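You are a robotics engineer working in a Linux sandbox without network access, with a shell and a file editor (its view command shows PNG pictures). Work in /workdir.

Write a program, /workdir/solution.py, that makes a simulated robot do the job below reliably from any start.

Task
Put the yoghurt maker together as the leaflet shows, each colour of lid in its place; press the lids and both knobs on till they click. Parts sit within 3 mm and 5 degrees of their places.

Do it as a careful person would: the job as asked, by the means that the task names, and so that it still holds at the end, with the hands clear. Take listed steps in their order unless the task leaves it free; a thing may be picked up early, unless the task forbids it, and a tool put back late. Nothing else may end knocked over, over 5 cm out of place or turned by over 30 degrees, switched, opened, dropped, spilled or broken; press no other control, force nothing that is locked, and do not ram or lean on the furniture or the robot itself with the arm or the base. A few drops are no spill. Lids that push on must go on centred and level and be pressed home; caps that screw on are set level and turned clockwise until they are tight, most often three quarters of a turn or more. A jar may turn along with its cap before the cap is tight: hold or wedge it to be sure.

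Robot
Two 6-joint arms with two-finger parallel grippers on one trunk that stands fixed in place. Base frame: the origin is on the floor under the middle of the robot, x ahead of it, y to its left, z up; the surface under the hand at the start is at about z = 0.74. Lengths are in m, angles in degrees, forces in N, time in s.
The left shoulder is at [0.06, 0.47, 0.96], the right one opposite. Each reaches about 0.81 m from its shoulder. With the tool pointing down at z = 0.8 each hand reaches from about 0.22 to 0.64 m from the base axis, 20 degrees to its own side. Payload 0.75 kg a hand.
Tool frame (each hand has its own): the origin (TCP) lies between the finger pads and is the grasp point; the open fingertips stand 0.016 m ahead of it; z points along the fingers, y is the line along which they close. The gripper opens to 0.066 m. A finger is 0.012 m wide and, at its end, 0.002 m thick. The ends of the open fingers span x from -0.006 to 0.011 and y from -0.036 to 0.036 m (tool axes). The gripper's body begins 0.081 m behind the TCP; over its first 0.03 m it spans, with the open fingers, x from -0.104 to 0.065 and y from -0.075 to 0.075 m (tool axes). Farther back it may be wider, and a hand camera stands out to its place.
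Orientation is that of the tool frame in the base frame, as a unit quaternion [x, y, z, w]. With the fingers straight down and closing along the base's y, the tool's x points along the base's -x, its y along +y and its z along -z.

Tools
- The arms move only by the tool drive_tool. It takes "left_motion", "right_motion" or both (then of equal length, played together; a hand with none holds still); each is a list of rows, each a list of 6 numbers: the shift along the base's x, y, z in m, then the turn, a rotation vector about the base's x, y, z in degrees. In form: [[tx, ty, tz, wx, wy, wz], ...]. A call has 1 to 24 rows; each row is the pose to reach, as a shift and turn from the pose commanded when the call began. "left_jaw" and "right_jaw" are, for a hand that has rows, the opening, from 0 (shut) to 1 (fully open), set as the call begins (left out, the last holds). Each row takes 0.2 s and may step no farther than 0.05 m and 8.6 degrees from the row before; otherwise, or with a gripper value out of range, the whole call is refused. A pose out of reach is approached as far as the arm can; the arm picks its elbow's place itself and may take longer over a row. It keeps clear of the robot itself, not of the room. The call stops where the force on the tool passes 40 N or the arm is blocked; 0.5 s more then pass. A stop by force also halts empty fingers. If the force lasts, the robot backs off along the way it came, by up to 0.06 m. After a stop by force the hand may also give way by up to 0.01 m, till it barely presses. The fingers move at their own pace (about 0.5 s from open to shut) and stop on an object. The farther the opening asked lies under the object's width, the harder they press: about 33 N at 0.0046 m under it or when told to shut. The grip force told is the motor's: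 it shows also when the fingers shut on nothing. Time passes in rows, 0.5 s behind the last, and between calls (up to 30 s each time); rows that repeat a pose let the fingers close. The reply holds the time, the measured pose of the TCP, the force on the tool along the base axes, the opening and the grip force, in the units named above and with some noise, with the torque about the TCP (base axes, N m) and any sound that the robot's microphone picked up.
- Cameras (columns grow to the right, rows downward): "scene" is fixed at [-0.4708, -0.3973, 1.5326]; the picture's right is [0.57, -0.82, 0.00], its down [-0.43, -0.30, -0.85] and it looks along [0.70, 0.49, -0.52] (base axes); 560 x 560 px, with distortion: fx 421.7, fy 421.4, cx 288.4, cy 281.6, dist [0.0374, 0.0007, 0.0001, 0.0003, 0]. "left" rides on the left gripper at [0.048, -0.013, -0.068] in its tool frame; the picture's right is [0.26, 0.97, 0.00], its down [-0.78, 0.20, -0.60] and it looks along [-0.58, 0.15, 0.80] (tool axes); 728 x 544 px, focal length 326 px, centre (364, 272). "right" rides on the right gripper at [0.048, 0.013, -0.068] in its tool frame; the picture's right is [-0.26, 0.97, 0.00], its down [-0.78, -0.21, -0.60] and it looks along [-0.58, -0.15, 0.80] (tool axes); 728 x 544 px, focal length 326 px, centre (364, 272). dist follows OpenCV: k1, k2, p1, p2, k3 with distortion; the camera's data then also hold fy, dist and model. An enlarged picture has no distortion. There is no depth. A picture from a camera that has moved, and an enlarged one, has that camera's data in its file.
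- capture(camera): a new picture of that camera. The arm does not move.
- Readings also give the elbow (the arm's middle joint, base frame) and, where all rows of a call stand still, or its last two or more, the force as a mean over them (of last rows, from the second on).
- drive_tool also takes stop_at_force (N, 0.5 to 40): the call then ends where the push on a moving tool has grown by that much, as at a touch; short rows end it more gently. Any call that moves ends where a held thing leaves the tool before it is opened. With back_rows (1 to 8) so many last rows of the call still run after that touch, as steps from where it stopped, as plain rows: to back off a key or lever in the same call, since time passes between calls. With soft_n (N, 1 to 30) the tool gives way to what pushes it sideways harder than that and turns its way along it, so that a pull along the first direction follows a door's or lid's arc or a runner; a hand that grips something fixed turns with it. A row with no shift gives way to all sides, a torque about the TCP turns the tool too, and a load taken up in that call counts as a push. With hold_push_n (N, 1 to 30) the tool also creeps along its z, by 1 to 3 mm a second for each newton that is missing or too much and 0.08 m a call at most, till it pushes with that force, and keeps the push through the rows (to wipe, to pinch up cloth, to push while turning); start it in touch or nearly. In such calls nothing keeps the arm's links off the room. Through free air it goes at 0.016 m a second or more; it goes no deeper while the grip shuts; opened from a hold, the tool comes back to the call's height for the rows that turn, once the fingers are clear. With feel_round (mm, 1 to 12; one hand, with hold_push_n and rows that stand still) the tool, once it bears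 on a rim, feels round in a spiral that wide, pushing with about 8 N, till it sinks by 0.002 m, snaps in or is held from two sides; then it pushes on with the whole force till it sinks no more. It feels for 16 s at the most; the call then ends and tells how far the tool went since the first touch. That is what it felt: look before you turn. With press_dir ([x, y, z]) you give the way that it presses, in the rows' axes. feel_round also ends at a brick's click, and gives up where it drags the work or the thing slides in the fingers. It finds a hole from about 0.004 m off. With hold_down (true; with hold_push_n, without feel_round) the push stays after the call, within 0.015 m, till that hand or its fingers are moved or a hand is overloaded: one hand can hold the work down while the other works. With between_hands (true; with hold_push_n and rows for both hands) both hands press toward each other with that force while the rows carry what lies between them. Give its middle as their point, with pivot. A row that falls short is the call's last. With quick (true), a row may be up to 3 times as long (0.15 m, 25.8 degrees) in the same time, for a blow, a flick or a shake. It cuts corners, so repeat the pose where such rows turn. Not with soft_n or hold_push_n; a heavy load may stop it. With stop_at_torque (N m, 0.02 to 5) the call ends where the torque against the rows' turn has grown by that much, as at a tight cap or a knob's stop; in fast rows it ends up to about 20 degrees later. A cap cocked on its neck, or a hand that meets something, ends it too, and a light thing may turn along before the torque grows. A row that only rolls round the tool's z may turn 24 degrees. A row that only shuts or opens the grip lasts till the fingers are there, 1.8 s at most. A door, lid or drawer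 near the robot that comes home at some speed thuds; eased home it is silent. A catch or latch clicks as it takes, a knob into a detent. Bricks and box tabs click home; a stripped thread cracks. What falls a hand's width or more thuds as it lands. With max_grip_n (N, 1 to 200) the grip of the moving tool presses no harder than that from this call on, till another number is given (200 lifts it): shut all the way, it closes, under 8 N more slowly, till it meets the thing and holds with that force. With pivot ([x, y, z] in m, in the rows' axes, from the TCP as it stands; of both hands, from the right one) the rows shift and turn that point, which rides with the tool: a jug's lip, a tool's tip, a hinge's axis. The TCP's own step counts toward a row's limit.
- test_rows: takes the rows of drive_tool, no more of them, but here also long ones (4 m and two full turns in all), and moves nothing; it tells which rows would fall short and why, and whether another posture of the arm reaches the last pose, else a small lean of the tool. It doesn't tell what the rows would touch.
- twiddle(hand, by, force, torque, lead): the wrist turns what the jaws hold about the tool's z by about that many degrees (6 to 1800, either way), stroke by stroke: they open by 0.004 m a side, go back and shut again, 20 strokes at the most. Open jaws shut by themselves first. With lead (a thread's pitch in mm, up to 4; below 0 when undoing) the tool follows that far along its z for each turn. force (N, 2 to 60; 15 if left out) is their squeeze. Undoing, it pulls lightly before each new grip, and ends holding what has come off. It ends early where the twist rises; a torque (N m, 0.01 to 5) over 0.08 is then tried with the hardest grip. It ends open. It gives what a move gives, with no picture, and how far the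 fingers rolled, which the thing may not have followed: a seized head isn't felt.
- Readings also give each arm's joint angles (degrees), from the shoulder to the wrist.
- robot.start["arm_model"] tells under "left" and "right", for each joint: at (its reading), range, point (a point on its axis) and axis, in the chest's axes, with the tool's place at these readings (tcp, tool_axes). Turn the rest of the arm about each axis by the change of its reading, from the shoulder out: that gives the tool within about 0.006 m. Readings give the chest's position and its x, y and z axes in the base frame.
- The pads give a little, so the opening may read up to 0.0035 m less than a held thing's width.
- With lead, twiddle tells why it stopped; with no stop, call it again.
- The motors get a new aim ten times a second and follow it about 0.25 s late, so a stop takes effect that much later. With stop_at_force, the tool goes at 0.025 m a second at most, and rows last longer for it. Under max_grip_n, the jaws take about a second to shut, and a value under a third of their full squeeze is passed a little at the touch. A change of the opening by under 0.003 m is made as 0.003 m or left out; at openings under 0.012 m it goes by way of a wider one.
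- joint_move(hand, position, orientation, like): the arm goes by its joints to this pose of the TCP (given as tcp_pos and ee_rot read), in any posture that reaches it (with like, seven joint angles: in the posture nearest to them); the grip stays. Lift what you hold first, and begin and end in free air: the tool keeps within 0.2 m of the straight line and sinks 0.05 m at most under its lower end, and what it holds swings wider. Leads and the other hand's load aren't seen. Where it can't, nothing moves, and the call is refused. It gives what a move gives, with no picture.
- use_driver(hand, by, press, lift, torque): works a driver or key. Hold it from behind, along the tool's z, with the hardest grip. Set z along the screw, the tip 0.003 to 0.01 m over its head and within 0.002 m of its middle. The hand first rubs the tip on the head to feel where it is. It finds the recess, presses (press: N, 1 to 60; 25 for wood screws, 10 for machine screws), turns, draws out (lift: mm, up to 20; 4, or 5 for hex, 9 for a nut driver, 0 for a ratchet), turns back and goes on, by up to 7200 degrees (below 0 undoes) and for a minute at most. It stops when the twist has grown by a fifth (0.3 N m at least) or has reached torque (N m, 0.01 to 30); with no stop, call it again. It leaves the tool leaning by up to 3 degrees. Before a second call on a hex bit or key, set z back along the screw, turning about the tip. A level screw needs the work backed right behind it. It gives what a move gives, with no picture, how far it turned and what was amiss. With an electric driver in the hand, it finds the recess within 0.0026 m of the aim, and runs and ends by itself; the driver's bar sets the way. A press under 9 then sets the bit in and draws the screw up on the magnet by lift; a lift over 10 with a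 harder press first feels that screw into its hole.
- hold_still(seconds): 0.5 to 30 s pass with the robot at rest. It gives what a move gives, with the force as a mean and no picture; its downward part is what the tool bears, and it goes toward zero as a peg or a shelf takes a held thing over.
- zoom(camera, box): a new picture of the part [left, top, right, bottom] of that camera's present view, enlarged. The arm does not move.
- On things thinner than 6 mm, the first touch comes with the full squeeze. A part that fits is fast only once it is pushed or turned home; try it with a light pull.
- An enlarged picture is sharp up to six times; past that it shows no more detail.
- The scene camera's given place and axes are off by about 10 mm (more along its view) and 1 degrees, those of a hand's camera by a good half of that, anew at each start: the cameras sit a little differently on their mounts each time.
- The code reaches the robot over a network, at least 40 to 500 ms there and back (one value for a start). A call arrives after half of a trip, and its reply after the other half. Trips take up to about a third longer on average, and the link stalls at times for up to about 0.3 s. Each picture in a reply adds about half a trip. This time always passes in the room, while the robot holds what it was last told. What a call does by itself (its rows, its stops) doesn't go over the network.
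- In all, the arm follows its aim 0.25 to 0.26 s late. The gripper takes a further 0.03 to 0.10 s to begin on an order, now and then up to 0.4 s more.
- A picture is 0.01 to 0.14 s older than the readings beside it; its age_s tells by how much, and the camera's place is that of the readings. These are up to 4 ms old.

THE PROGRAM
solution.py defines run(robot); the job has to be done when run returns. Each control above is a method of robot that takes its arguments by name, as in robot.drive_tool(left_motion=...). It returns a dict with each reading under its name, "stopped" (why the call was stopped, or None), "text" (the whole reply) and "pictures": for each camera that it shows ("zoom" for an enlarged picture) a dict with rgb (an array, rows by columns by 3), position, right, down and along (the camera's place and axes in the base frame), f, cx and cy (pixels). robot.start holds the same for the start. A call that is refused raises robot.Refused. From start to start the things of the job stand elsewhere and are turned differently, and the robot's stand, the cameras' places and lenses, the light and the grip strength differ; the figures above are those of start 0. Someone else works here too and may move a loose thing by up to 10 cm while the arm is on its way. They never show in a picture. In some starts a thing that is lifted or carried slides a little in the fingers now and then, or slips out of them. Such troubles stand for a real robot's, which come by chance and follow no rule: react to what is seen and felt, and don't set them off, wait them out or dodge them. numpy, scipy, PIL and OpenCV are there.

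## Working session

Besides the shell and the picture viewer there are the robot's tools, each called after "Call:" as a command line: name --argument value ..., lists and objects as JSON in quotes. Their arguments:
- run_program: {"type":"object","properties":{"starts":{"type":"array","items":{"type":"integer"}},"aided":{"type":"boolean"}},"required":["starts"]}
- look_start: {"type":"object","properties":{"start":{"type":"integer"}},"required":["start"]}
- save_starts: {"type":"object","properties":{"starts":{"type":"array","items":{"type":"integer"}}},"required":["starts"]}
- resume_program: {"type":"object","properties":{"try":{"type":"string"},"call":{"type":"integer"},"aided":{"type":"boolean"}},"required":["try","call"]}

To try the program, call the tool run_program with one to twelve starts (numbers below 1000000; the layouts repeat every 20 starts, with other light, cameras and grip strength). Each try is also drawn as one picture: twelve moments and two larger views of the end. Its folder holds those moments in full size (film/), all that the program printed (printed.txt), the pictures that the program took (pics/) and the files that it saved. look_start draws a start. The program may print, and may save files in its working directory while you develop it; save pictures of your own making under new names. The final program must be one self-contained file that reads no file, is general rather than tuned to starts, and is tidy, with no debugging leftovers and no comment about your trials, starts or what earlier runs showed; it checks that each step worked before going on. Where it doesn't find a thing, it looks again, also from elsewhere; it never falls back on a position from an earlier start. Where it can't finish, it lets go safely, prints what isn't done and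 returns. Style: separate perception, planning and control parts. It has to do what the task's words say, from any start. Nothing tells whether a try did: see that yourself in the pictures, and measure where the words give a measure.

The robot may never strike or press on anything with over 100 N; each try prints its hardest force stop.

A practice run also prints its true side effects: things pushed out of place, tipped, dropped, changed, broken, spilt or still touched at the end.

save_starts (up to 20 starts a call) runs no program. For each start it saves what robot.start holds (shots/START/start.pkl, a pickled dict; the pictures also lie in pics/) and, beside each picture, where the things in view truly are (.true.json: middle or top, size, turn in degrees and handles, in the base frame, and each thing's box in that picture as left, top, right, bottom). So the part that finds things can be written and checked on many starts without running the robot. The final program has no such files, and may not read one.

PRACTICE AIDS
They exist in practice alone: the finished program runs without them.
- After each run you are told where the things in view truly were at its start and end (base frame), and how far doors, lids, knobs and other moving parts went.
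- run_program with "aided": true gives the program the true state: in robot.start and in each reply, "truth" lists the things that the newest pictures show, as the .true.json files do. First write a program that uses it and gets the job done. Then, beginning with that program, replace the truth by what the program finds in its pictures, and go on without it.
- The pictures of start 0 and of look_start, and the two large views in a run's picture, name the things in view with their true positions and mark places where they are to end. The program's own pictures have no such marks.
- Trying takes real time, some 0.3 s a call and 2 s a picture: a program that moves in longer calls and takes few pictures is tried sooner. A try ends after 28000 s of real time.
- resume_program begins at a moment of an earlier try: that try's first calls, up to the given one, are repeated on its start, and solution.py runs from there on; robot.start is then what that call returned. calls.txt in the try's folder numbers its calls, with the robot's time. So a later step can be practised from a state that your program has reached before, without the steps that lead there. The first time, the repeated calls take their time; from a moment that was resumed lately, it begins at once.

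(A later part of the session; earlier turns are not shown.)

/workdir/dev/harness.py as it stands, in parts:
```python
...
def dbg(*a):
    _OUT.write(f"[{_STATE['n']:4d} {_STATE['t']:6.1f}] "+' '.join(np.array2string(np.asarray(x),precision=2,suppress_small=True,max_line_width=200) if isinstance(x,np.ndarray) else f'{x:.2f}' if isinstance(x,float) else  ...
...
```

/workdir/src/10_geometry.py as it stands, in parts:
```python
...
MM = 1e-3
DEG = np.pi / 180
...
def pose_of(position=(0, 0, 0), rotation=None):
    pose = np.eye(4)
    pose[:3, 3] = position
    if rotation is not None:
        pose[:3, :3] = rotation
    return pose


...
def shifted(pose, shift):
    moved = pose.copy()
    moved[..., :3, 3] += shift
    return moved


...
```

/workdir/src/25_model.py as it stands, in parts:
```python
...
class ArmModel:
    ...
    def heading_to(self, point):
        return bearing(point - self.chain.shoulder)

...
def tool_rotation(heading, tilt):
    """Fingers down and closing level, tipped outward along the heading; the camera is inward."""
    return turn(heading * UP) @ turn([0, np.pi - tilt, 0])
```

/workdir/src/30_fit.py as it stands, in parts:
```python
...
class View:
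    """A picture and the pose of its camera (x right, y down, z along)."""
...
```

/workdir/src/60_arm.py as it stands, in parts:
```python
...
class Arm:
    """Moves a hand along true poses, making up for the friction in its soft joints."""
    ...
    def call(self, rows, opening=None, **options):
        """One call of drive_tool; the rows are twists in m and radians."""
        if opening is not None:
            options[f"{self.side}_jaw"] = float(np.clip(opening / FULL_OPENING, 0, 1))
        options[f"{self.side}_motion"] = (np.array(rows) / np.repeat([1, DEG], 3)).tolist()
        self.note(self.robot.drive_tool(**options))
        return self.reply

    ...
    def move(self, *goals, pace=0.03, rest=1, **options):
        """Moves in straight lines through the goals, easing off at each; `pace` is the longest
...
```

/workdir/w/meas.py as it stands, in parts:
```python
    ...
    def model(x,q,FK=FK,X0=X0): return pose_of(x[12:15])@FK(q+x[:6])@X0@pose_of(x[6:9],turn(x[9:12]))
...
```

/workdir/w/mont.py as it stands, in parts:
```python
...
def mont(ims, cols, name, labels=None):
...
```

```bash
cd /workdir && cat src/40_world.py src/45_plan.py src/60_arm.py src/70_survey.py; cat exp/t1.py dev/harness.py dev/build.sh w/core.py
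```

```text
# ---------------------------------------------------------------------------
# Planning: what is known of the table, and how a hand keeps clear of it.
# ---------------------------------------------------------------------------

STAND_FRONT, STAND_TOP = 0.19, 0.84     # the robot's own stand, which overlooks the table


@dataclass(eq=False)
class Part:
    kind: Kind
    pose: np.ndarray
    colour: str = ""

    @property
    def foot(self):
        return self.pose[:3, 3]


@dataclass(eq=False)
class Seat:
    """A place in the finished maker, in the base's frame."""

    name: str
    kind: Kind
    place: np.ndarray
    colour: str = ""
    filled: bool = False


class World:
    """The base, the leaflet, the loose parts, and the seats with what is fitted in them."""

    def __init__(self):
        self.base = None
        self.leaflet = None
        self.loose = []
        self.timer = Seat("timer knob", TIMER_KNOB, SHAFT)
        self.jars = [Seat(f"jar {k + 1}", JAR, socket) for k, socket in enumerate(SOCKETS)]
        self.lids = [Seat(f"{colour} lid on jar {k + 1}", LID, socket + JAR_SHOULDER * UP, colour)
                     for k, (socket, colour) in enumerate(zip(SOCKETS, LID_COLOURS))]
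        self.dome = Seat("dome", DOME, DOME_SEAT)
        self.handle = Seat("dome knob", DOME_KNOB, DOME_SEAT + DOME_TOP * UP)
        self.seats = [self.timer, *self.jars, *self.lids, self.dome, self.handle]

    def foot_of(self, seat):
        return carry(self.base, seat.place)

    def drums(self, without=None):
        """Upright cylinders round everything but one part or seat: x, y, radius and top."""
        bodies = [(part.foot, part.kind) for part in self.loose if part is not without]
        bodies += [(self.foot_of(seat), seat.kind) for seat in self.seats
                   if seat.filled and seat is not without]
        drums = [(*foot[:2], kind.radius, foot[2] + (DOME_TOP if kind is DOME else kind.height))
                 for foot, kind in bodies]
        if self.base is not None:
            drums.append((*self.base[:2, 3], BASE_RADIUS, TABLE + LIP[1]))
            for side in (-1, 1):
                corner = carry(self.base, SHAFT + [0, side * 22 * MM, 0])
                drums.append((*corner[:2], 32 * MM, corner[2]))
        return np.reshape(drums, (-1, 4))

    def clearance(self, points, without=None):
        """Distance of each point from the nearest thing in the room, the table aside."""
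        gaps = np.hypot(np.maximum(points[..., 0] - STAND_FRONT, 0),
                        np.maximum(points[..., 2] - STAND_TOP, 0))
        for x, y, radius, top in self.drums(without):
            beside = np.hypot(points[..., 0] - x, points[..., 1] - y) - radius
            gaps = np.minimum(gaps, np.hypot(np.maximum(beside, 0),
                                             np.maximum(points[..., 2] - top, 0)))
        if self.leaflet is not None:
            up, left, out = np.moveaxis(carry(inverse(self.leaflet), points), -1, 0)
            beyond = [up - LEAFLET_SIZE[0], np.abs(left) - LEAFLET_SIZE[1] / 2, out]
            gaps = np.minimum(gaps, np.linalg.norm(np.maximum(beyond, 0), axis=0))
        return gaps

    def hand_clearance(self, poses, opening, without=None):
        """The least clearance of a hand at each of a stack of poses."""
        local = hand_points(opening)
        points = local @ np.swapaxes(poses[..., :3, :3], -1, -2) + poses[..., None, :3, 3]
        over_table = points[..., local[:, 2] < -20 * MM, 2].min(-1) - TRAY
        return np.minimum(self.clearance(points, without).min(-1), over_table)

    def top_near(self, point, reach):
        """Height of the highest thing within reach of the point, the leaflet aside."""
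        drums = self.drums()
        near = np.linalg.norm(drums[:, :2] - point[:2], axis=1) - drums[:, 2] < reach
        return max(drums[near, 3].max(initial=0), TRAY + 0.01)

    def travel_height(self):
        return max(self.top_near(np.zeros(3), np.inf), TRAY + JAR.height) + 0.03


# ---------------------------------------------------------------------------
# Planning: where to look from, and how to come at a part or a seat.
# ---------------------------------------------------------------------------

SIGHT = unit(np.array([-0.3, 0, 0.95]))     # the camera's freest line of sight, in tool axes


def viewpoint(model, world, target, distance, swing=0.0, slant=20 * DEG, roll=0.0, margin=0.04):
    """A pose from which the camera sees the target, as near as can be to the one described: the
    line of sight slants from the vertical, and swings from the arm's own heading."""
    changes = np.array([(farther, lower) for farther in np.arange(0, 0.2, 0.02)
                        for lower in np.arange(-20, 45, 5) * DEG])
    changes = changes[np.argsort(np.hypot(changes[:, 0] / 0.1, changes[:, 1] / (20 * DEG)))]
    poses = []
    for farther, lower in changes:
        rotation = (tool_rotation(model.heading_to(target) + swing, slant + lower - 18 * DEG)
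                    @ turn(roll * SIGHT))
        reach = model.lens()[:3, 3] + (distance + farther) * SIGHT
        poses.append(pose_of(target - rotation @ reach, rotation))
    poses = np.array(poses)
    good = ((poses[:, 2, 3] > world.travel_height() + margin) & model.reaches(poses)
            & (world.hand_clearance(poses, FULL_OPENING) > margin))
    return poses[good][0] if good.any() else None


def rest_pose(model):
    """Beside the work, high and out of the other arm's way."""
    shoulder = model.chain.shoulder
    return pose_of([shoulder[0] + 0.26, 0.87 * shoulder[1], TABLE + 0.22],
                   tool_rotation(-np.sign(shoulder[1]) * 15 * DEG, 0))


# ---------------------------------------------------------------------------
# Control: one arm, moved by true poses.
# ---------------------------------------------------------------------------


class Arm:
    """Moves a hand along true poses, making up for the friction in its soft joints."""

    # A joint sticks while its command lies within SLACK of where it is, less SAG.
    SLACK = np.array([0.2, 0.55, 0.45, 0.2, 0.2, 0.2]) * DEG
    SAG = np.array([0, 1.0, 0.6, 0, 0, 0]) * DEG
    MOST_ROWS = 24

    def __init__(self, robot, side):
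        self.robot, self.side = robot, side
        self.model = ArmModel(robot.start, side)
        self.slack = np.zeros(6)
        self.fingers_known = False
        self.note(robot.start)

    def note(self, reply):
        self.reply = reply
        self.opening = reply[f"{self.side}_opening"]
        self.joints = self.model.chain.solve(
            tool_reading(reply, self.side), np.radians(reply[f"{self.side}_joint angles"])[JOINTS])

    @property
    def pose(self):
        return self.model.tool(self.joints)

    def call(self, rows, opening=None, **options):
        """One call of drive_tool; the rows are twists in m and radians."""
        if opening is not None:
            options[f"{self.side}_jaw"] = float(np.clip(opening / FULL_OPENING, 0, 1))
        options[f"{self.side}_motion"] = (np.array(rows) / np.repeat([1, DEG], 3)).tolist()
        self.note(self.robot.drive_tool(**options))
        return self.reply

    def follow(self, poses, **options):
        """Drives through the poses, one a row, and tells whether it was not stopped."""
        chain, before = self.model.chain, self.joints
        joints, slack, commands = self.joints, self.slack, []
        for pose in poses:
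            step = self.model.joints_for(pose, joints) - joints
            joints = joints + step
            slack = np.clip(slack + 4 * step, -self.SLACK, self.SLACK)
            commands.append(joints - self.SAG + slack)
        origin = chain.forward(before - self.SAG + self.slack)
        self.call(difference(chain.forward(np.array(commands)), origin), **options)
        self.slack = np.clip(slack + joints - self.joints, -self.SLACK, self.SLACK)
        return not self.reply["stopped"]

    def move(self, *goals, pace=0.03, rest=1, **options):
        """Moves in straight lines through the goals, easing off at each; `pace` is the longest
        step of a row. Tells whether it was not stopped."""
        poses, start = [], self.pose
        for goal in goals:
            twist = difference(goal, start)
            count = int(np.ceil(1.5 * max(length(twist[:3]) / pace, length(twist[3:]) / (6 * DEG))))
            shares = np.arange(1, count + 1) / max(count, 1)
            poses += [between(start, goal, s * s * (3 - 2 * s)) for s in shares]
            start = goal
        poses += [start] * rest
        parts = np.array_split(np.array(poses), -(-len(poses) // self.MOST_ROWS))
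        return all(self.follow(part, **options) for part in parts)

    def settle(self, goal, across=0.7 * MM, along=1 * MM, point=PINCH, rounds=6):
        """Nudges until a point of the tool is where the goal has it, and tells whether it is."""
        def there():
            miss = carry(goal, point) - carry(self.pose, point)
            return length(miss[:2]) < across and abs(miss[2]) < along

        for _ in range(rounds):
            if there() or not self.move(goal, pace=0.01, rest=0):
                break
        return there()

    def set_opening(self, opening):
        self.call(np.zeros((1, 6)), opening)

    def picture(self):
        """A new picture of the hand's camera, and the joint angles at which it was taken."""
        picture = self.robot.capture(camera=self.side)["pictures"][self.side]
        reading = camera_reading(picture) @ inverse(self.model.mount)
        return picture, self.model.chain.solve(reading, self.joints)

    def view(self, picture, joints):
        view = View(picture, self.model.camera(joints))
        view.tool = self.model.tool(joints)
        view.covered = finger_mask(view, view.tool, self.opening, 4 if self.fingers_known else 25)
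        return view

    def look(self):
        return self.view(*self.picture())


# ---------------------------------------------------------------------------
# Control: looking round.
# ---------------------------------------------------------------------------


class Failure(Exception):
    """A step that cannot be done."""


class Surveyor:
    """Moves the hands' cameras about to learn the arms' errors and where things are."""

    # Distance, swing, slant and roll of the views of the base from which an arm is calibrated.
    TOUR = [(0.28, 0, 25, 0), (0.24, 25, 35, -15), (0.20, 20, 15, 20), (0.18, 0, 5, 0),
            (0.20, -25, 20, -15), (0.22, -20, 45, 20), (0.20, 5, 48, -5), (0.17, 0, 28, 0)]
    SPOTS = {"left": [(0.46, 0.08), (0.34, 0.16), (0.46, 0.34), (0.34, 0.40), (0.58, 0.28)],
             "right": [(0.34, -0.10), (0.48, -0.16), (0.66, -0.28), (0.52, -0.38), (0.34, -0.34)]}

    def __init__(self, robot, world):
        self.robot, self.world = robot, world
        self.arms = [Arm(robot, side) for side in ("left", "right")]
        self.calibration = Calibration(arm.model for arm in self.arms)
        self.active = None

    def use(self, arm):
        """Gives the table to this arm."""
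        if self.active not in (None, arm):
            self.rest(self.active)
        self.active = arm

    def rest(self, arm):
        arm.move(rest_pose(arm.model), pace=0.04, rest=0)

    def look_at(self, arm, target, distance, *angles):
        """A picture of the target and its joint angles, or None if the arm can't get a view."""
        pose = viewpoint(arm.model, self.world, target, distance, *angles)
        if pose is None:
            return None
        self.use(arm)
        arm.move(pose, pace=0.04, rest=2)
        return arm.picture()

    def calibrate(self):
        """Learns both arms' errors from the base, and finds the leaflet."""
        for arm in self.arms:
            self.rest(arm)
            self.learn_fingers(arm)
        shots = [(arm, shot) for arm in self.arms for shot in self.tour(arm)]
        views = [arm.view(*shot) for arm, shot in shots]
        self.world.base = box_side(views[:6], self.calibration.base())
        fit = find_leaflet(views, flat(self.world.base[:3, 3]) + [0.16, 0, TABLE])
        dbg('leaflet',fit.support,fit.matched,fit.pose[:3,3]/MM,bearing(fit.pose[:3,0])/DEG)
        if fit.good(0.4, 100):
            self.world.leaflet = fit.pose

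    def learn_fingers(self, arm):
        lens, fit = find_fingers(self.robot.start["pictures"][arm.side], arm.model.mount)
        if not fit.good(0.8) or arm.opening < FULL_OPENING - 1 * MM:
            arm.set_opening(FULL_OPENING)
            lens, fit = find_fingers(arm.picture()[0], arm.model.mount)
        if fit.good(0.7):
            self.calibration.add_fingers(arm.model, lens, fit)
            arm.fingers_known = True

    def tour(self, arm):
        """Looks at the base from all sides; gives the pictures that showed it."""
        shots = []
        for spot in self.SPOTS[arm.side] if self.world.base is None else ():
            shot = self.look_at(arm, np.r_[spot, TABLE], 0.32)
            if shot and self.sight_base(arm, *shot):
                shots.append(shot)
                break
        if self.world.base is None:
            raise Failure("the base was not found")
        for distance, *angles in self.TOUR * 2:
            shot = self.look_at(arm, self.world.base[:3, 3] + 0.04 * UP, distance,
                                *np.radians(angles))
            if shot and self.sight_base(arm, *shot):
                shots.append(shot)
            if len(shots) >= len(self.TOUR):
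                break
        if len(shots) < 4:
            raise Failure(f"the {arm.side} camera does not make out the base")
        return shots

    def sight_base(self, arm, picture, joints):
        """Adds a picture of the base to the calibration, and tells whether it showed it."""
        view, calibration, fit = arm.view(picture, joints), self.calibration, None
        if calibration.stands:
            base = calibration.base()
            twists = np.hstack([1.5 * calibration.doubts(arm.model, joints),
                                freedom(view.eye, base[:3, 3], [1 * MM] * 3, [0.3 * DEG] * 3)])
            fit = EdgeFitter(view, EMPTY_BASE, base, twists).fit(3, 500)
            dbg('sight',arm.side,fit.support,fit.matched,fit.strain,difference(fit.pose,base)/np.repeat([MM,DEG],3))
        if fit is None or not fit.good(0.6, 200):
            learnt = sum(sighting[0] is arm.model for sighting in calibration.sightings) > 1
            fit = find_base(view, EMPTY_BASE, (3 * MM, 1 * DEG) if learnt else (10 * MM, 4 * DEG))
            dbg('find_base',fit and (fit.support,fit.matched,fit.pose[:3,3]))
            if fit is None or not fit.good(0.6, 200):
                return False
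            if learnt or not calibration.stands:
                calibration.add_stand(fit.pose)
        calibration.add_sighting(arm.model, joints, view, fit)
        self.world.base = calibration.base()
        self.world.leaflet = pose_of(self.world.base[:3, 3] + [0.11, 0, 0], LEAFLET_LEAN)
        return True


def run(robot):
    world=World();S=Surveyor(robot,world)
    S.calibrate()
    for arm in S.arms: dbg(arm.side,arm.model.errors/np.r_[[DEG]*6,[MM]*3,[DEG]*3,[MM]*3])
    r=S.calibration.misses(S.calibration.values);dbg('rms',float(np.sqrt((r**2).mean())),float(np.abs(r).max()))
    mk=[t for t in robot.start['truth'] if t['name']=='yoghurt maker'][0];a=(mk['yaw']+90)*DEG
    dbg('base err',(world.base[:3,3]-np.r_[mk['centre'][:2],.74]-0.022*level(a))/MM,(bearing(world.base[:3,0])-a)/DEG)
    out=[]
    for arm in S.arms[::-1]:
        for spot in S.SPOTS[arm.side]:
            shot=S.look_at(arm,np.r_[spot,TRAY],0.28)
            if shot:
                v=arm.view(*shot);out.append((v.id,v.camera,v.covered));dbg('survey',arm.side,spot,v.eye)
    _pickle.dump((out,world.base,world.leaflet),open('survey.pkl','wb'))
    arm=S.arms[0]
    for k,d in enumerate([(0,0,-30),(10,0,0),(0,0,20),(-5,5,0),(0,0,-15),(3,-3,0)]):
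        g=shifted(arm.pose,np.array(d)*MM);arm.move(g,pace=0.012);e=[(carry(g,PINCH)-carry(arm.pose,PINCH))/MM]
        for i in range(4):
            arm.move(g,pace=0.01,rest=0);e.append((carry(g,PINCH)-carry(arm.pose,PINCH))/MM)
        dbg('settle',d,*e)

# ---- development harness (not part of the final program) ----
import pickle as _pickle, time as _time, traceback as _tb
_LOG=[];_FITS=[];_OUT=open('log.txt','w');_STATE=dict(t=0,n=0,truth={},pic=None)
def dbg(*a):
    _OUT.write(f"[{_STATE['n']:4d} {_STATE['t']:6.1f}] "+' '.join(np.array2string(np.asarray(x),precision=2,suppress_small=True,max_line_width=200) if isinstance(x,np.ndarray) else f'{x:.2f}' if isinstance(x,float) else str(x) for x in a)+'\n');_OUT.flush()
class _Spy:
    def __init__(s,robot):
        s._r=robot;s.start=robot.start;s.Refused=robot.Refused;s._rec('start',{},robot.start)
    def _rec(s,name,k,r):
        q={a:b for a,b in r.items() if a!='pictures'};q['pictures']={}
        for c,p in r.get('pictures',{}).items():
            p['id']=(len(_LOG),c);q['pictures'][c]=dict(p,rgb=cv2.imencode('.png',p['rgb'],[cv2.IMWRITE_PNG_COMPRESSION,1])[1])
        _STATE['n']=len(_LOG);_STATE['t']=r.get('t',_STATE['t']);_LOG.append(dict(name=name,k=k,r=q))
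        if 'truth' in r:
            T=r['truth'];_STATE['truth']=T if isinstance(T,list) else T['things']
        if name!='start':
            extra=[l for l in r.get('text','').split('\n') if l and not l.startswith(('t:','left_','right_','chest','left j','right j'))]
            if name!='capture' and (extra or r.get('stopped')):dbg('   >>',name,r.get('stopped'),extra)
    def __getattr__(s,name):
        def f(**k):
            r=getattr(s._r,name)(**k);s._rec(name,k,r);return r
        return f
_vinit=View.__init__
def _vi(self,picture,camera):_vinit(self,picture,camera);self.id=picture.get('id')
View.__init__=_vi
_ofit=EdgeFitter.fit
def _fit(self,*a,**k):
    f=_ofit(self,*a,**k);v=self.view
    _FITS.append(dict(id=v.id,camera=v.camera,covered=np.packbits(v.covered) if not _FITS or _FITS[-1]['id']!=v.id else None,shape=vars(self.shape),expected=self.expected,twists=self.twists,screens=[(vars(a),b) for a,b in self.screens],fit=vars(f),n=_STATE['n']))
    return f
EdgeFitter.fit=_fit
_run=run
def run(robot):
    t0=_time.time()
    try:_run(_Spy(robot))
    except Exception:
        dbg(_tb.format_exc());print(_tb.format_exc()[-1200:])
    finally:
        dbg('real',_time.time()-t0,'cpu',_time.process_time());_pickle.dump((_LOG,_FITS),open('log.pkl','wb'))
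#!/bin/bash
# usage: dev/build.sh [extra files]  -> solution.py with the harness
cd /workdir; cat src/*.py "$@" dev/harness.py > solution.py; python3 -m py_compile solution.py && wc -l solution.py
import glob,sys,pickle
for _f in sorted(glob.glob('/workdir/src/*.py')):
    exec(compile(open(_f).read(),_f,'exec'))
from mont import mont
np.set_printoptions(precision=2,suppress=True,linewidth=200)
def campose(pic): return pose_of(pic['position'],Rotation.from_matrix(np.column_stack([pic['right'],pic['down'],pic['along']])).as_matrix())
def dark_mask(v,thr=19):
    m=(v.lab[...,0]<thr).astype(np.uint8)
    m=cv2.morphologyEx(m,cv2.MORPH_OPEN,np.ones((13,13),np.uint8))
    n,l=cv2.connectedComponents(m);keep=set(l[-1])|set(l[:,0])|set(l[:,-1]);keep.discard(0)
    return cv2.dilate(np.isin(l,list(keep)).astype(np.uint8),np.ones((15,15),np.uint8))>0
def draw(v,shape,pose,im=None,col=(0,255,0),screens=()):
    im=v.rgb.copy() if im is None else im
    f=EdgeFitter(v,shape,pose,np.eye(6),screens,spacing=6)
    for u in f.samples(np.zeros(6))[1]: cv2.circle(im,(int(u[0]*16),int(u[1]*16)),12,col,-1,cv2.LINE_AA,4)
    return im
```

View /workdir/start0/pics/000_scene.png

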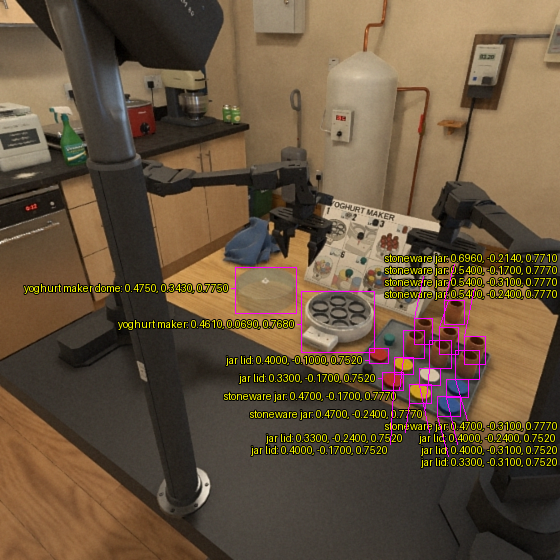

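```bash
cd /workdir && cat runs/008_start0/log.txt | cut -c1-220; ls runs/008_start0; cat w/mont.py | head -30; python3 -c "
import pickle
L,F=pickle.load(open('runs/008_start0/log.pkl','rb'))
for t in L[0]['r']['truth']: print(t)
print(L[5]['r']['text'])
"
```

```text
[   4   10.1] find_base (0.7550387596899225, 974, array([0.48158422, 0.07234688, 0.73938394]))
[   6   12.2] sight left 0.81 1061 0.32 [-0.68 -0.66  0.2  -0.02  0.09 -0.03]
[   8   16.2] sight left 0.85 1145 0.45 [-0.05 -1.1   0.19 -0.1   0.07 -0.08]
[  10   20.3] sight left 0.87 1239 0.49 [ 0.36 -0.55  0.6  -0.01  0.06  0.02]
[  12   22.5] sight left 0.91 1418 0.35 [-0.14  0.14 -0.12 -0.05 -0.02 -0.01]
[  14   25.1] sight left 0.88 1324 0.25 [ 0.17  0.1  -0.03 -0.03 -0.04  0.02]
[  16   29.0] sight left 0.87 1132 0.70 [ 0.19  0.21 -0.48  0.03 -0.13  0.07]
[  18   33.2] sight left 0.92 1200 0.40 [ 0.18 -0.23  0.03  0.02  0.04  0.  ]
[  21   41.1] sight right 0.59 697 0.62 [ 4.35 -6.11 -4.02 -2.08 -2.28  2.12]
[  21   41.1] find_base (0.5855704697986577, 698, array([0.48752624, 0.06313727, 0.73599545]))
[  23   47.3] sight right 0.64 807 0.62 [ 4.76 -6.29 -5.72 -1.95 -2.41  1.9 ]
[  25   51.3] sight right 0.65 834 0.76 [-1.4   0.05 -0.09 -0.13  0.15  0.11]
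[  27   53.8] sight right 0.74 1066 0.59 [ 0.61  0.14  0.2  -0.11 -0.12  0.  ]
[  29   56.5] sight right 0.69 851 1.09 [ 0.72 -0.02  0.26 -0.   -0.34  0.02]
[  31   60.2] sight right 0.70 875 1.01 [-0.53 -0.11 -0.69 -0.03 -0.12  0.07]
[  33   64.5] sight right 0.73 896 0.78 [-0.32 -0.15 -0.87 -0.11  0.17 -0.  ]
[  35   67.2] sight right 0.75 1023 0.43 [ 0.09  0.01 -0.02  0.08 -0.06 -0.02]
[  37   70.0] sight right 0.59 697 0.60 [-0.37 -0.22  0.2   0.03  0.03 -0.1 ]
[  37   70.0] find_base (0.5954198473282443, 702, array([0.48282358, 0.06953591, 0.74002591]))
[  39   76.3] sight right 0.64 789 0.72 [ 0.32 -0.01  0.44  0.14 -0.04 -0.04]
[  39   76.3] leaflet 0.75 321 [629.49  83.64 740.9 ] -0.39
[  39   76.3] left [-0.02  0.06  0.02  0.04 -0.35 -1.31  5.78 -2.48 -7.58 -0.21  0.27  0.16 -0.01  0.28  0.47]
[  39   76.3] right [-0.91 -0.03 -0.2   2.64  0.18  1.21  6.84  1.57 12.77 -0.14  0.02  0.65  0.01 -0.28  0.81]
[  39   76.3] rms 0.50 2.07
[  39   76.3] base err [ 0.23  0.35 -0.12] -179.64
[  41   84.6] survey right (0.34, -0.1) [ 0.28 -0.17  1.01]
[  43   87.0] survey right (0.48, -0.16) [ 0.4  -0.22  1.01]
[  45   89.7] survey right (0.66, -0.28) [ 0.55 -0.32  1.  ]
[  47   92.1] survey right (0.52, -0.38) [ 0.43 -0.4   1.01]
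[  49   94.6] survey right (0.34, -0.34) [ 0.25 -0.38  1.01]
[  52   99.6] survey left (0.46, 0.08) [0.39 0.14 1.01]
[  54  101.9] survey left (0.34, 0.16) [0.28 0.23 1.01]
[  56  104.7] survey left (0.46, 0.34) [0.37 0.37 1.01]
[  58  107.1] survey left (0.34, 0.4) [0.25 0.42 1.01]
[  60  110.4] survey left (0.58, 0.28) [0.49 0.31 1.01]
[  65  115.4] settle (0, 0, -30) [0.54 1.36 1.7 ] [ 0.36  1.67 -0.5 ] [0.58 0.77 1.69] [ 0.7  -1.43  1.69] [-1.82 -0.81  1.21]
[  70  119.7] settle (10, 0, 0) [-0.31 -0.24 -1.39] [-0.75  0.19 -0.38] [0.84 0.49 0.3 ] [ 0.54 -1.29  0.3 ] [-0.78 -1.39  0.11]
[  75  124.3] settle (0, 0, 20) [-2.36 -0.15  1.31] [-1.45  0.43 -0.68] [ 0.98  1.16 -1.4 ] [-2.   -0.2  -4.89] [-1.6   0.87  0.22]
[  80  128.4] settle (-5, 5, 0) [-0.24  2.2   0.5 ] [-0.39 -0.57  0.49] [-0.07 -3.07  0.18] [ 0.1   0.26 -0.01] [0.07 2.69 0.  ]
[  85  132.7] settle (0, 0, -15) [-0.5   0.45 -2.78] [0.9  0.01 0.4 ] [ 0.42  0.11 -0.1 ] [ 0.07 -1.38 -0.51] [-1.08  0.07  1.2 ]
[  90  136.9] settle (3, -3, 0) [-0.26 -1.61  0.4 ] [ 0.34 -0.21  0.5 ] [-0.2   0.28  1.4 ] [0.32 0.1  1.4 ] [2.11 0.6  1.19]
[  90  136.9] real 125.91 cpu 25.01
calls.txt
film
film.png
log.pkl
log.txt
pics
printed.txt
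solution.py
survey.pkl
import pickle, numpy as np, sys
from PIL import Image, ImageDraw
def mont(ims, cols, name, labels=None):
    w=max(i.shape[1] for i in ims); h=max(i.shape[0] for i in ims)
    rows=(len(ims)+cols-1)//cols
    M=Image.new('RGB',(w*cols,h*rows))
    d=ImageDraw.Draw(M)
    for k,i in enumerate(ims):
        M.paste(Image.fromarray(i),((k%cols)*w,(k//cols)*h))
        if labels: d.text(((k%cols)*w+3,(k//cols)*h+3),str(labels[k]),fill=(0,255,0))
    M.save(name)
if __name__=='__main__':
    S=[pickle.load(open(f'shots/{s}/start.pkl','rb')) for s in range(20)]
    for g in range(0,20,4):
        ims=[];lab=[]
        for s in range(g,g+4):
            for c in ['scene','left','right']:
                ims.append(S[s]['pictures'][c]['rgb']);lab.append(f'{s} {c}')
        mont(ims,3,f'w/m{g}.png',lab)
    import json
    for s in range(20):
        T=json.load(open(f'shots/{s}/pics/000_scene.true.json'))['things']
        print(s,S[s]['left_tcp_pos'],S[s]['right_tcp_pos'],S[s]['chest position'],S[s]['chest axes'][0])
        for t in T:
            if 'jar' not in t['name']: print('   ',t['name'],t['centre'],t['size'],t['yaw'],t['foot_top_z'])
        print('    jars',[tuple(t['centre']) for t in T if t['name'].endswith('jar')], set(t['name'] for t in T), set(tuple(t['size']) for t in T if 'jar' in t['name']))
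        print('    lids',[tuple(t['centre']) for t in T if t['name'].endswith('lid')])
{'name': 'yoghurt maker', 'centre': [0.461, 0.069, 0.768], 'size': [0.206, 0.25, 0.056], 'yaw': -89.0, 'tilt': 0, 'foot_top_z': [0.74, 0.796]}
{'name': 'stoneware jar', 'centre': [0.54, -0.24, 0.777], 'size': [0.046, 0.046, 0.062], 'yaw': 180.0, 'tilt': 0, 'foot_top_z': [0.746, 0.808]}
{'name': 'stoneware jar', 'centre': [0.54, -0.31, 0.777], 'size': [0.046, 0.046, 0.062], 'yaw': 180.0, 'tilt': 0, 'foot_top_z': [0.746, 0.808]}
{'name': 'stoneware jar', 'centre': [0.47, -0.24, 0.777], 'size': [0.046, 0.046, 0.062], 'yaw': 180.0, 'tilt': 0, 'foot_top_z': [0.746, 0.808]}
{'name': 'stoneware jar', 'centre': [0.47, -0.31, 0.777], 'size': [0.046, 0.046, 0.062], 'yaw': 180.0, 'tilt': 0, 'foot_top_z': [0.746, 0.808]}
{'name': 'stoneware jar', 'centre': [0.54, -0.17, 0.777], 'size': [0.046, 0.046, 0.062], 'yaw': 180.0, 'tilt': 0, 'foot_top_z': [0.746, 0.808]}
{'name': 'stoneware jar', 'centre': [0.47, -0.17, 0.777], 'size': [0.046, 0.046, 0.062], 'yaw': 180.0, 'tilt': 0, 'foot_top_z': [0.746, 0.808]}
{'name': 'stoneware jar', 'centre': [0.696, -0.214, 0.771], 'size': [0.046, 0.046, 0.062], 'yaw': -126.0, 'tilt': 0, 'foot_top_z': [0.74, 0.802]}
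{'name': 'yoghurt maker dome', 'centre': [0.475, 0.343, 0.775], 'size': [0.202, 0.202, 0.07], 'yaw': -169.0, 'tilt': 0, 'foot_top_z': [0.74, 0.809]}
{'name': 'jar lid', 'centre': [0.4, -0.24, 0.752], 'size': [0.049, 0.049, 0.013], 'yaw': 180.0, 'tilt': 0, 'foot_top_z': [0.746, 0.759]}
{'name': 'jar lid', 'centre': [0.33, -0.17, 0.752], 'size': [0.049, 0.049, 0.013], 'yaw': 180.0, 'tilt': 0, 'foot_top_z': [0.746, 0.759]}
{'name': 'jar lid', 'centre': [0.4, -0.31, 0.752], 'size': [0.049, 0.049, 0.013], 'yaw': 180.0, 'tilt': 0, 'foot_top_z': [0.746, 0.759]}
{'name': 'jar lid', 'centre': [0.33, -0.24, 0.752], 'size': [0.049, 0.049, 0.013], 'yaw': 180.0, 'tilt': 0, 'foot_top_z': [0.746, 0.759]}
{'name': 'jar lid', 'centre': [0.4, -0.1, 0.752], 'size': [0.049, 0.049, 0.013], 'yaw': 180.0, 'tilt': 0, 'foot_top_z': [0.746, 0.759]}
{'name': 'jar lid', 'centre': [0.4, -0.17, 0.752], 'size': [0.049, 0.049, 0.013], 'yaw': 180.0, 'tilt': 0, 'foot_top_z': [0.746, 0.759]}
{'name': 'jar lid', 'centre': [0.33, -0.31, 0.752], 'size': [0.049, 0.049, 0.013], 'yaw': 180.0, 'tilt': 0, 'foot_top_z': [0.746, 0.759]}
t: 12.2
left_tcp_pos: [0.4512, 0.1108, 0.9703]
left_ee_rot: [0.372, 0.926, -0.023, 0.055]
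left_wrist_force: [-7.4, 5.6, -0.7]
left_mean force: [-8.1, 6.39, -1.37]
left_wrist_torque: [0.12, 0.02, 0.05]
left_opening: 0.0659
left_grip_force: 0.1
left_joint angles: [42.5, 31.5, 0.0, 61.6, 0.2, 80.1, -1.2]
left_elbow: [0.2129, 0.3299, 1.1851]
right_tcp_pos: [0.3193, -0.4084, 0.9614]
right_ee_rot: [-0.128, 0.992, -0.001, 0.005]
right_wrist_force: [4.9, 2.3, 1.1]
right_mean force: [5.18, 2.64, 0.72]
right_wrist_torque: [-0.04, 0.11, -0.09]
right_opening: 0.0659
right_grip_force: 0.1
right_joint angles: [13.5, -14.3, 0.0, 124.7, -0.2, 69.2, -1.2]
right_elbow: [0.0439, -0.474, 1.2649]
left joints allow a turn about the tool's z of: [170.0, -170.0]
chest position: [-0.0001, -0.0001, 0.96]
chest axes: [[1.0, 0.0, 0.0], [0.0, 1.0, 0.0], [0.0, 0.0, 1.0]]
```

```bash
cd /workdir && cat >> w/core.py <<'EOF'
def load(run):
    import os
    d=sorted(glob.glob(f'/workdir/runs/{run}*'))[0] if not os.path.isdir(run) else run
    L,F=pickle.load(open(d+'/log.pkl','rb'));return d,L,F
def getpic(L,id):
    p=L[id[0]]['r']['pictures'][id[1]];return dict(p,rgb=cv2.imdecode(p['rgb'],1),id=id)
def mkview(L,id,camera,covered=None):
    v=View(getpic(L,id),camera);v.id=id
    if covered is not None: v.covered=covered if covered.dtype==bool else np.unpackbits(covered)[:v.height*v.width].reshape(v.height,v.width)>0
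    return v
EOF
cat > w/s1.py <<'EOF'
from core import *
d,L,F=load('008')
out,base,leaf=pickle.load(open(d+'/survey.pkl','rb'))
V=[mkview(L,*o) for o in out]
ims=[]
for v in V:
    im=v.rgb.copy();im[v.covered]=im[v.covered]//2+[60,0,0];ims.append(cv2.resize(im[::-1,::-1],None,fx=.7,fy=.7,interpolation=cv2.INTER_AREA))
mont(ims,4,'w/a.png',[v.id for v in V])
EOF
rm -f w/a.png; python3 w/s1.py
```

```text
(no output)
```

View /workdir/w/a.png

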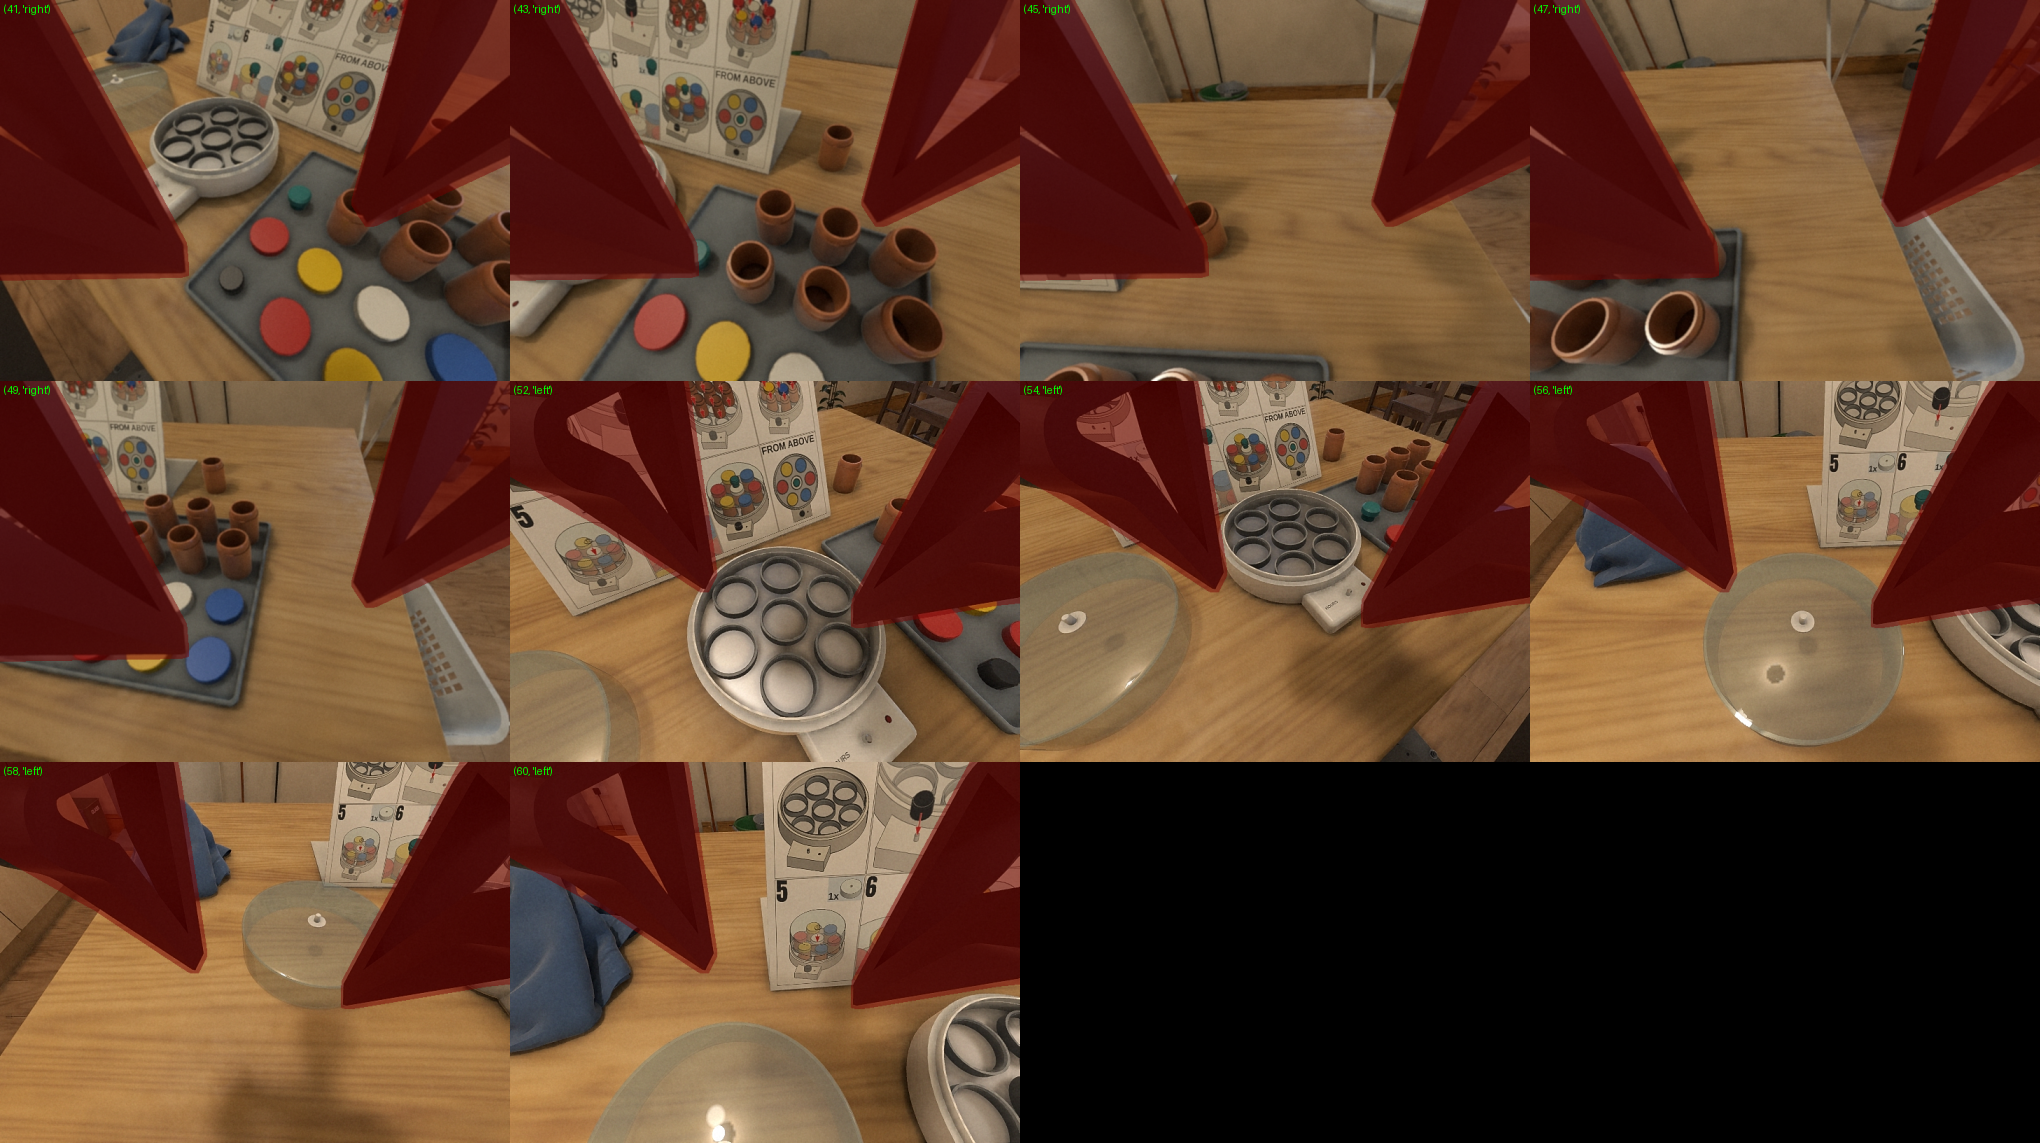

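```bash
cd /workdir && cat exp/e5.py w/play.py; sed -n 1,60p exp/base.py; ls runs/007_start8; cut -c1-200 runs/007_start8/printed.txt | head -70
```

```text
def run(robot):
    b=Rob(robot);rng=np.random.default_rng(1)
    T=robot.start['truth']
    T=T if isinstance(T,list) else T['things']
    mk=[t for t in T if t['name']=='yoghurt maker'][0]
    a=np.radians(mk['yaw']);f=np.array([-np.sin(a),np.cos(a),0]);C=np.array(mk['centre'])+0.022*f;C[2]=0.78
    try:
        b.jm('right',[0.3,-0.35,1.0],tool_R(0,0))
        b.jm('left',[0.3,0.25,1.0],tool_R(-40,0))
        for h in ['left','right']:
            for i in range(22):
                th=rng.uniform(-10,35) if h=='left' else rng.uniform(5,40)
                R=tool_R(heading(h,C)+rng.uniform(-25,25),th)@Rot.from_euler('x',rng.uniform(-8,8),degrees=True).as_matrix()
                lk=R@np.array([-0.3,0,0.95])
                p=C-lk*rng.uniform(0.15,0.26)-R@np.array([0.048,0,-0.068])
                p[2]=max(p[2],0.85)
                while np.linalg.norm(p-0.2*R[:,2]-SH[h])>0.59:
                    p[:2]-=0.005*np.array([np.cos(np.radians(heading(h,p))),np.sin(np.radians(heading(h,p)))])
                b.go(h,p,R);b.still(0.5);b.cap(h)
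                if i%4==0:
                    for dz in [0.01,-0.02]:
                        b.go(h,b.cmd[h][0]+[0,0,dz]);b.still(0.5);b.cap(h)
            b.go(h,b.cmd[h][0]+[0,0,0.08])
            b.go(h,[0.3,0.35 if h=='left' else -0.35,1.0],tool_R(0,0))
        b.go('right',[0.30,-0.17,0.93],tool_R(85,45))
        for psi in [0,-45,-90]:
            b.go('left',[0.30,0.12,0.92],tool_R(psi,0));b.still(0.5)
            pic=b.cap('right','hand')['pictures']['right']
            u=project(pic,b.last['left_tcp_pos']);b.zoom('right',[u[0]-90,u[1]-60,u[0]+90,u[1]+110],'hand')
    finally:
        b.save()
from core import *
from kin import Kin,qof,pose
L=pickle.load(open(glob.glob('runs/'+sys.argv[1]+'*')[0]+'/log.pkl','rb'));st=L[0]['r'];prev=None
for n,e in enumerate(L):
    if e['tag'] in('cap','zoom','start'):continue
    h=e.get('hand',prev and prev[0]);K=Kin(st,h);q=K.ik(*pose(e['last'],h),qof(e['last'],h));qc=K.ik(*e['cmd'][h],q)
    if prev and prev[0]==h and int(sys.argv[2])<=n<int(sys.argv[3]):print(n,e['tag'][:5],e['last']['t'],'dcmd',(qc-prev[1])/DEG,'u',(qc-q)/DEG,'dp',(pose(e['last'],h)[0]-prev[2])/MM)
    prev=(h,qc,pose(e['last'],h)[0])
import numpy as np, pickle
from scipy.spatial.transform import Rotation as Rot
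SH={'left':np.array([0.06,0.47,0.96]),'right':np.array([0.06,-0.47,0.96])}
def tool_R(psi,theta,flip=False):
    psi=np.radians(psi);t=np.radians(theta)
    z=np.array([np.sin(t)*np.cos(psi),np.sin(t)*np.sin(psi),-np.cos(t)])
    x=np.array([-np.cos(t)*np.cos(psi),-np.cos(t)*np.sin(psi),-np.sin(t)])
    if flip:x=-x
    return np.column_stack([x,np.cross(z,x),z])
def heading(h,p):
    d=np.array(p)[:2]-SH[h][:2]; return np.degrees(np.arctan2(d[1],d[0]))
class Rob:
    def __init__(s,robot):
        s.r=robot;s.log=[];s.last=robot.start
        s.cmd={h:(np.array(robot.start[h+'_tcp_pos']),Rot.from_quat(robot.start[h+'_ee_rot']).as_matrix()) for h in SH}
        s.rec('start',robot.start)
    def rec(s,tag,r,**k):
        if 'left_tcp_pos' in r: s.last=r
        s.log.append(dict(tag=tag,r=r,cmd=dict(s.cmd),last={a:b for a,b in s.last.items() if a not in('pictures','text','truth')},**k)); return r
    def jm(s,h,p,R,tag='jm',**k):
        r=s.r.joint_move(hand=h,position=[float(v) for v in p],orientation=[float(v) for v in Rot.from_matrix(R).as_quat()],**k)
        s.cmd[h]=(np.array(p,float),R); return s.rec(tag,r,hand=h)
    def go(s,h,p,R=None,tag='go',step=0.03,rstep=6,jaw=None,hold=0,**k):
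        p0,R0=s.cmd[h]
        if R is None:R=R0
        d=np.array(p)-p0;w=Rot.from_matrix(R@R0.T).as_rotvec(degrees=True)
        n=int(max(1,np.ceil(np.linalg.norm(d)/step),np.ceil(np.linalg.norm(w)/rstep)))
        if n+hold>24:
            s.go(h,p0+d/2,Rot.from_rotvec(w/2,degrees=True).as_matrix()@R0,tag+'_half',step,rstep,jaw)
            return s.go(h,p,R,tag,step,rstep,jaw,hold,**k)
        rows=[[float(v) for v in np.r_[d,w]*min(1,i/n)] for i in range(1,n+1+hold)]
        a={h+'_motion':rows}
        if jaw is not None:a[h+'_jaw']=jaw
        r=s.r.drive_tool(**a,**k)
        s.cmd[h]=(np.array(p,float),R)
        if r['stopped']:print(tag,'STOPPED',r['stopped'])
        return s.rec(tag,r,hand=h)
    def still(s,t=0.5,tag='still'): return s.rec(tag,s.r.hold_still(seconds=t))
    def cap(s,c,tag='cap'): return s.rec(tag,s.r.capture(camera=c),cam=c)
    def zoom(s,c,box,tag='zoom'): return s.rec(tag,s.r.zoom(camera=c,box=[int(v) for v in box]),cam=c)
    def save(s): pickle.dump(s.log,open('log.pkl','wb'))
    def err(s,h):
        p,R=s.cmd[h];r=s.last
        return np.round((np.array(r[h+'_tcp_pos'])-p)*1000,1),np.round(Rot.from_matrix(Rot.from_quat(r[h+'_ee_rot']).as_matrix()@R.T).as_rotvec(degrees=True),2)
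def project(pic,P):
    d=np.array(P)-pic['position'];z=d@pic['along']
    return np.array([pic['cx']+pic['f']*(d@pic['right'])/z,pic['cy']+pic['f']*(d@pic['down'])/z])
J=[0,1,3,4,5,6]
class Kin:
    def __init__(s,start,h):
        m=start['arm_model'][h];c=np.array(start['chest position'])
        s.at=np.radians(np.array(m['at'])[J]);s.pt=np.array(m['point'])[J]+c
        s.ax=np.array(m['axis'])[J];s.ax/=np.linalg.norm(s.ax,axis=1)[:,None]
        s.p0=np.array(m['tcp'])+c;s.R0=Rot.from_matrix(np.array(m['tool_axes']).T).as_matrix()
        s.rng=np.radians(np.array(m['range'])[J])
    def fk(s,q,jac=False):
        R=np.eye(3);t=np.zeros(3);A=[];P=[]
        for i in range(6):
            A.append(R@s.ax[i]);P.append(R@s.pt[i]+t)
            Ri=Rot.from_rotvec(s.ax[i]*(q[i]-s.at[i])).as_matrix()
cal.pkl
calls.txt
film
film.png
log.pkl
pics
printed.txt
solution.py
```

```bash
cd /workdir && cat > exp/t2.py <<'EOF'
def run(robot):
    arm=Arm(robot,'right')
    P=np.array([0.42,-0.15,0.98]);g=pose_of(P,tool_rotation(arm.model.heading_to(P),15*DEG))
    def rec(tag,rows,**k):
        p0,q0,t0=arm.pose,arm.joints,arm.reply['t'];arm.call(rows,**k)
        dbg(tag,'dt',arm.reply['t']-t0,'dp',(arm.pose-p0)[:3,3]/MM,'dq',(arm.joints-q0)/DEG,'F',np.array(arm.reply['right_wrist_force']))
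    def z(d,n=1,rest=0): return [[0,0,d*MM*min(1,(i+1)/n),0,0,0] for i in range(n+rest)]
    def reset():
        arm.move(shifted(g,[0,0,0.03]));arm.move(g)
    reset()
    for i in range(4): rec('still',z(0,3))
    for i in range(12): rec('tiny',z(-0.1))
    reset()
    for i in range(10): rec('1mm',z(-1))
    reset()
    for i in range(8): rec('5mm/1',z(-5))
    reset()
    for i in range(8): rec('5mm/10',z(-5,10))
    reset()
    for i in range(8): rec('5mm/1+rest',z(-5,1,4))
    reset()
    for i in range(6): rec('stopF',z(-8,2),stop_at_force=15)
    for j in range(4):
        reset()
        for i in range(2): rec('push',z(0,1),hold_push_n=5,press_dir=[0,0,-1])
    reset()
    for i in range(6): rec('soft',z(-8,2),soft_n=5)
EOF
dev/build.sh exp/t2.py
```

```text
1224 solution.py
```

Call:
run_program --starts '[0]' --aided true

```text
start 0: the program ran to its end; ended at 110 s after 92 calls; force stops 0; side effects: none; picture: runs/009_start0/film.png
truly, at the start (base frame, m): yoghurt maker middle [0.461, 0.069, 0.768], turned -89.0 degrees; stoneware jar middle [0.54, -0.24, 0.777], turned 180.0 degrees; stoneware jar middle [0.54, -0.31, 0.777], turned 180.0 degrees; stoneware jar middle [0.47, -0.24, 0.777], turned 180.0 degrees; stoneware jar middle [0.47, -0.31, 0.777], turned 180.0 degrees; stoneware jar middle [0.54, -0.17, 0.777], turned 180.0 degrees; stoneware jar middle [0.47, -0.17, 0.777], turned 180.0 degrees; stoneware jar middle [0.696, -0.214, 0.771], turned -126.0 degrees; yoghurt maker dome middle [0.475, 0.343, 0.775], turned -169.0 degrees; jar lid middle [0.4, -0.24, 0.752], turned 180.0 degrees; jar lid middle [0.33, -0.17, 0.752], turned 180.0 degrees; jar lid middle [0.4, -0.31, 0.752], turned 180.0 degrees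; jar lid middle [0.33, -0.24, 0.752], turned 180.0 degrees; jar lid middle [0.4, -0.1, 0.752], turned 180.0 degrees; jar lid middle [0.4, -0.17, 0.752], turned 180.0 degrees; jar lid middle [0.33, -0.31, 0.752], turned 180.0 degrees
truly, at the end (base frame, m): yoghurt maker middle [0.461, 0.069, 0.768], turned -89.0 degrees; stoneware jar middle [0.54, -0.24, 0.777], turned 180.0 degrees; stoneware jar middle [0.54, -0.31, 0.777], turned 180.0 degrees; stoneware jar middle [0.47, -0.24, 0.777], turned 180.0 degrees; stoneware jar middle [0.47, -0.31, 0.777], turned 180.0 degrees; stoneware jar middle [0.54, -0.17, 0.777], turned 180.0 degrees; stoneware jar middle [0.47, -0.17, 0.777], turned 180.0 degrees; stoneware jar middle [0.696, -0.214, 0.771], turned -126.0 degrees; yoghurt maker dome middle [0.475, 0.343, 0.775], turned -169.0 degrees; jar lid middle [0.4, -0.24, 0.752], turned 180.0 degrees; jar lid middle [0.33, -0.17, 0.752], turned 180.0 degrees; jar lid middle [0.4, -0.31, 0.752], turned 180.0 degrees; jar lid middle [0.33, -0.24, 0.752], turned 180.0 degrees; jar lid middle [0.4, -0.1, 0.752], turned 180.0 degrees; jar lid middle [0.4, -0.17, 0.752], turned 180.0 degrees; jar lid middle [0.33, -0.31, 0.752], turned 180.0 degrees
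```

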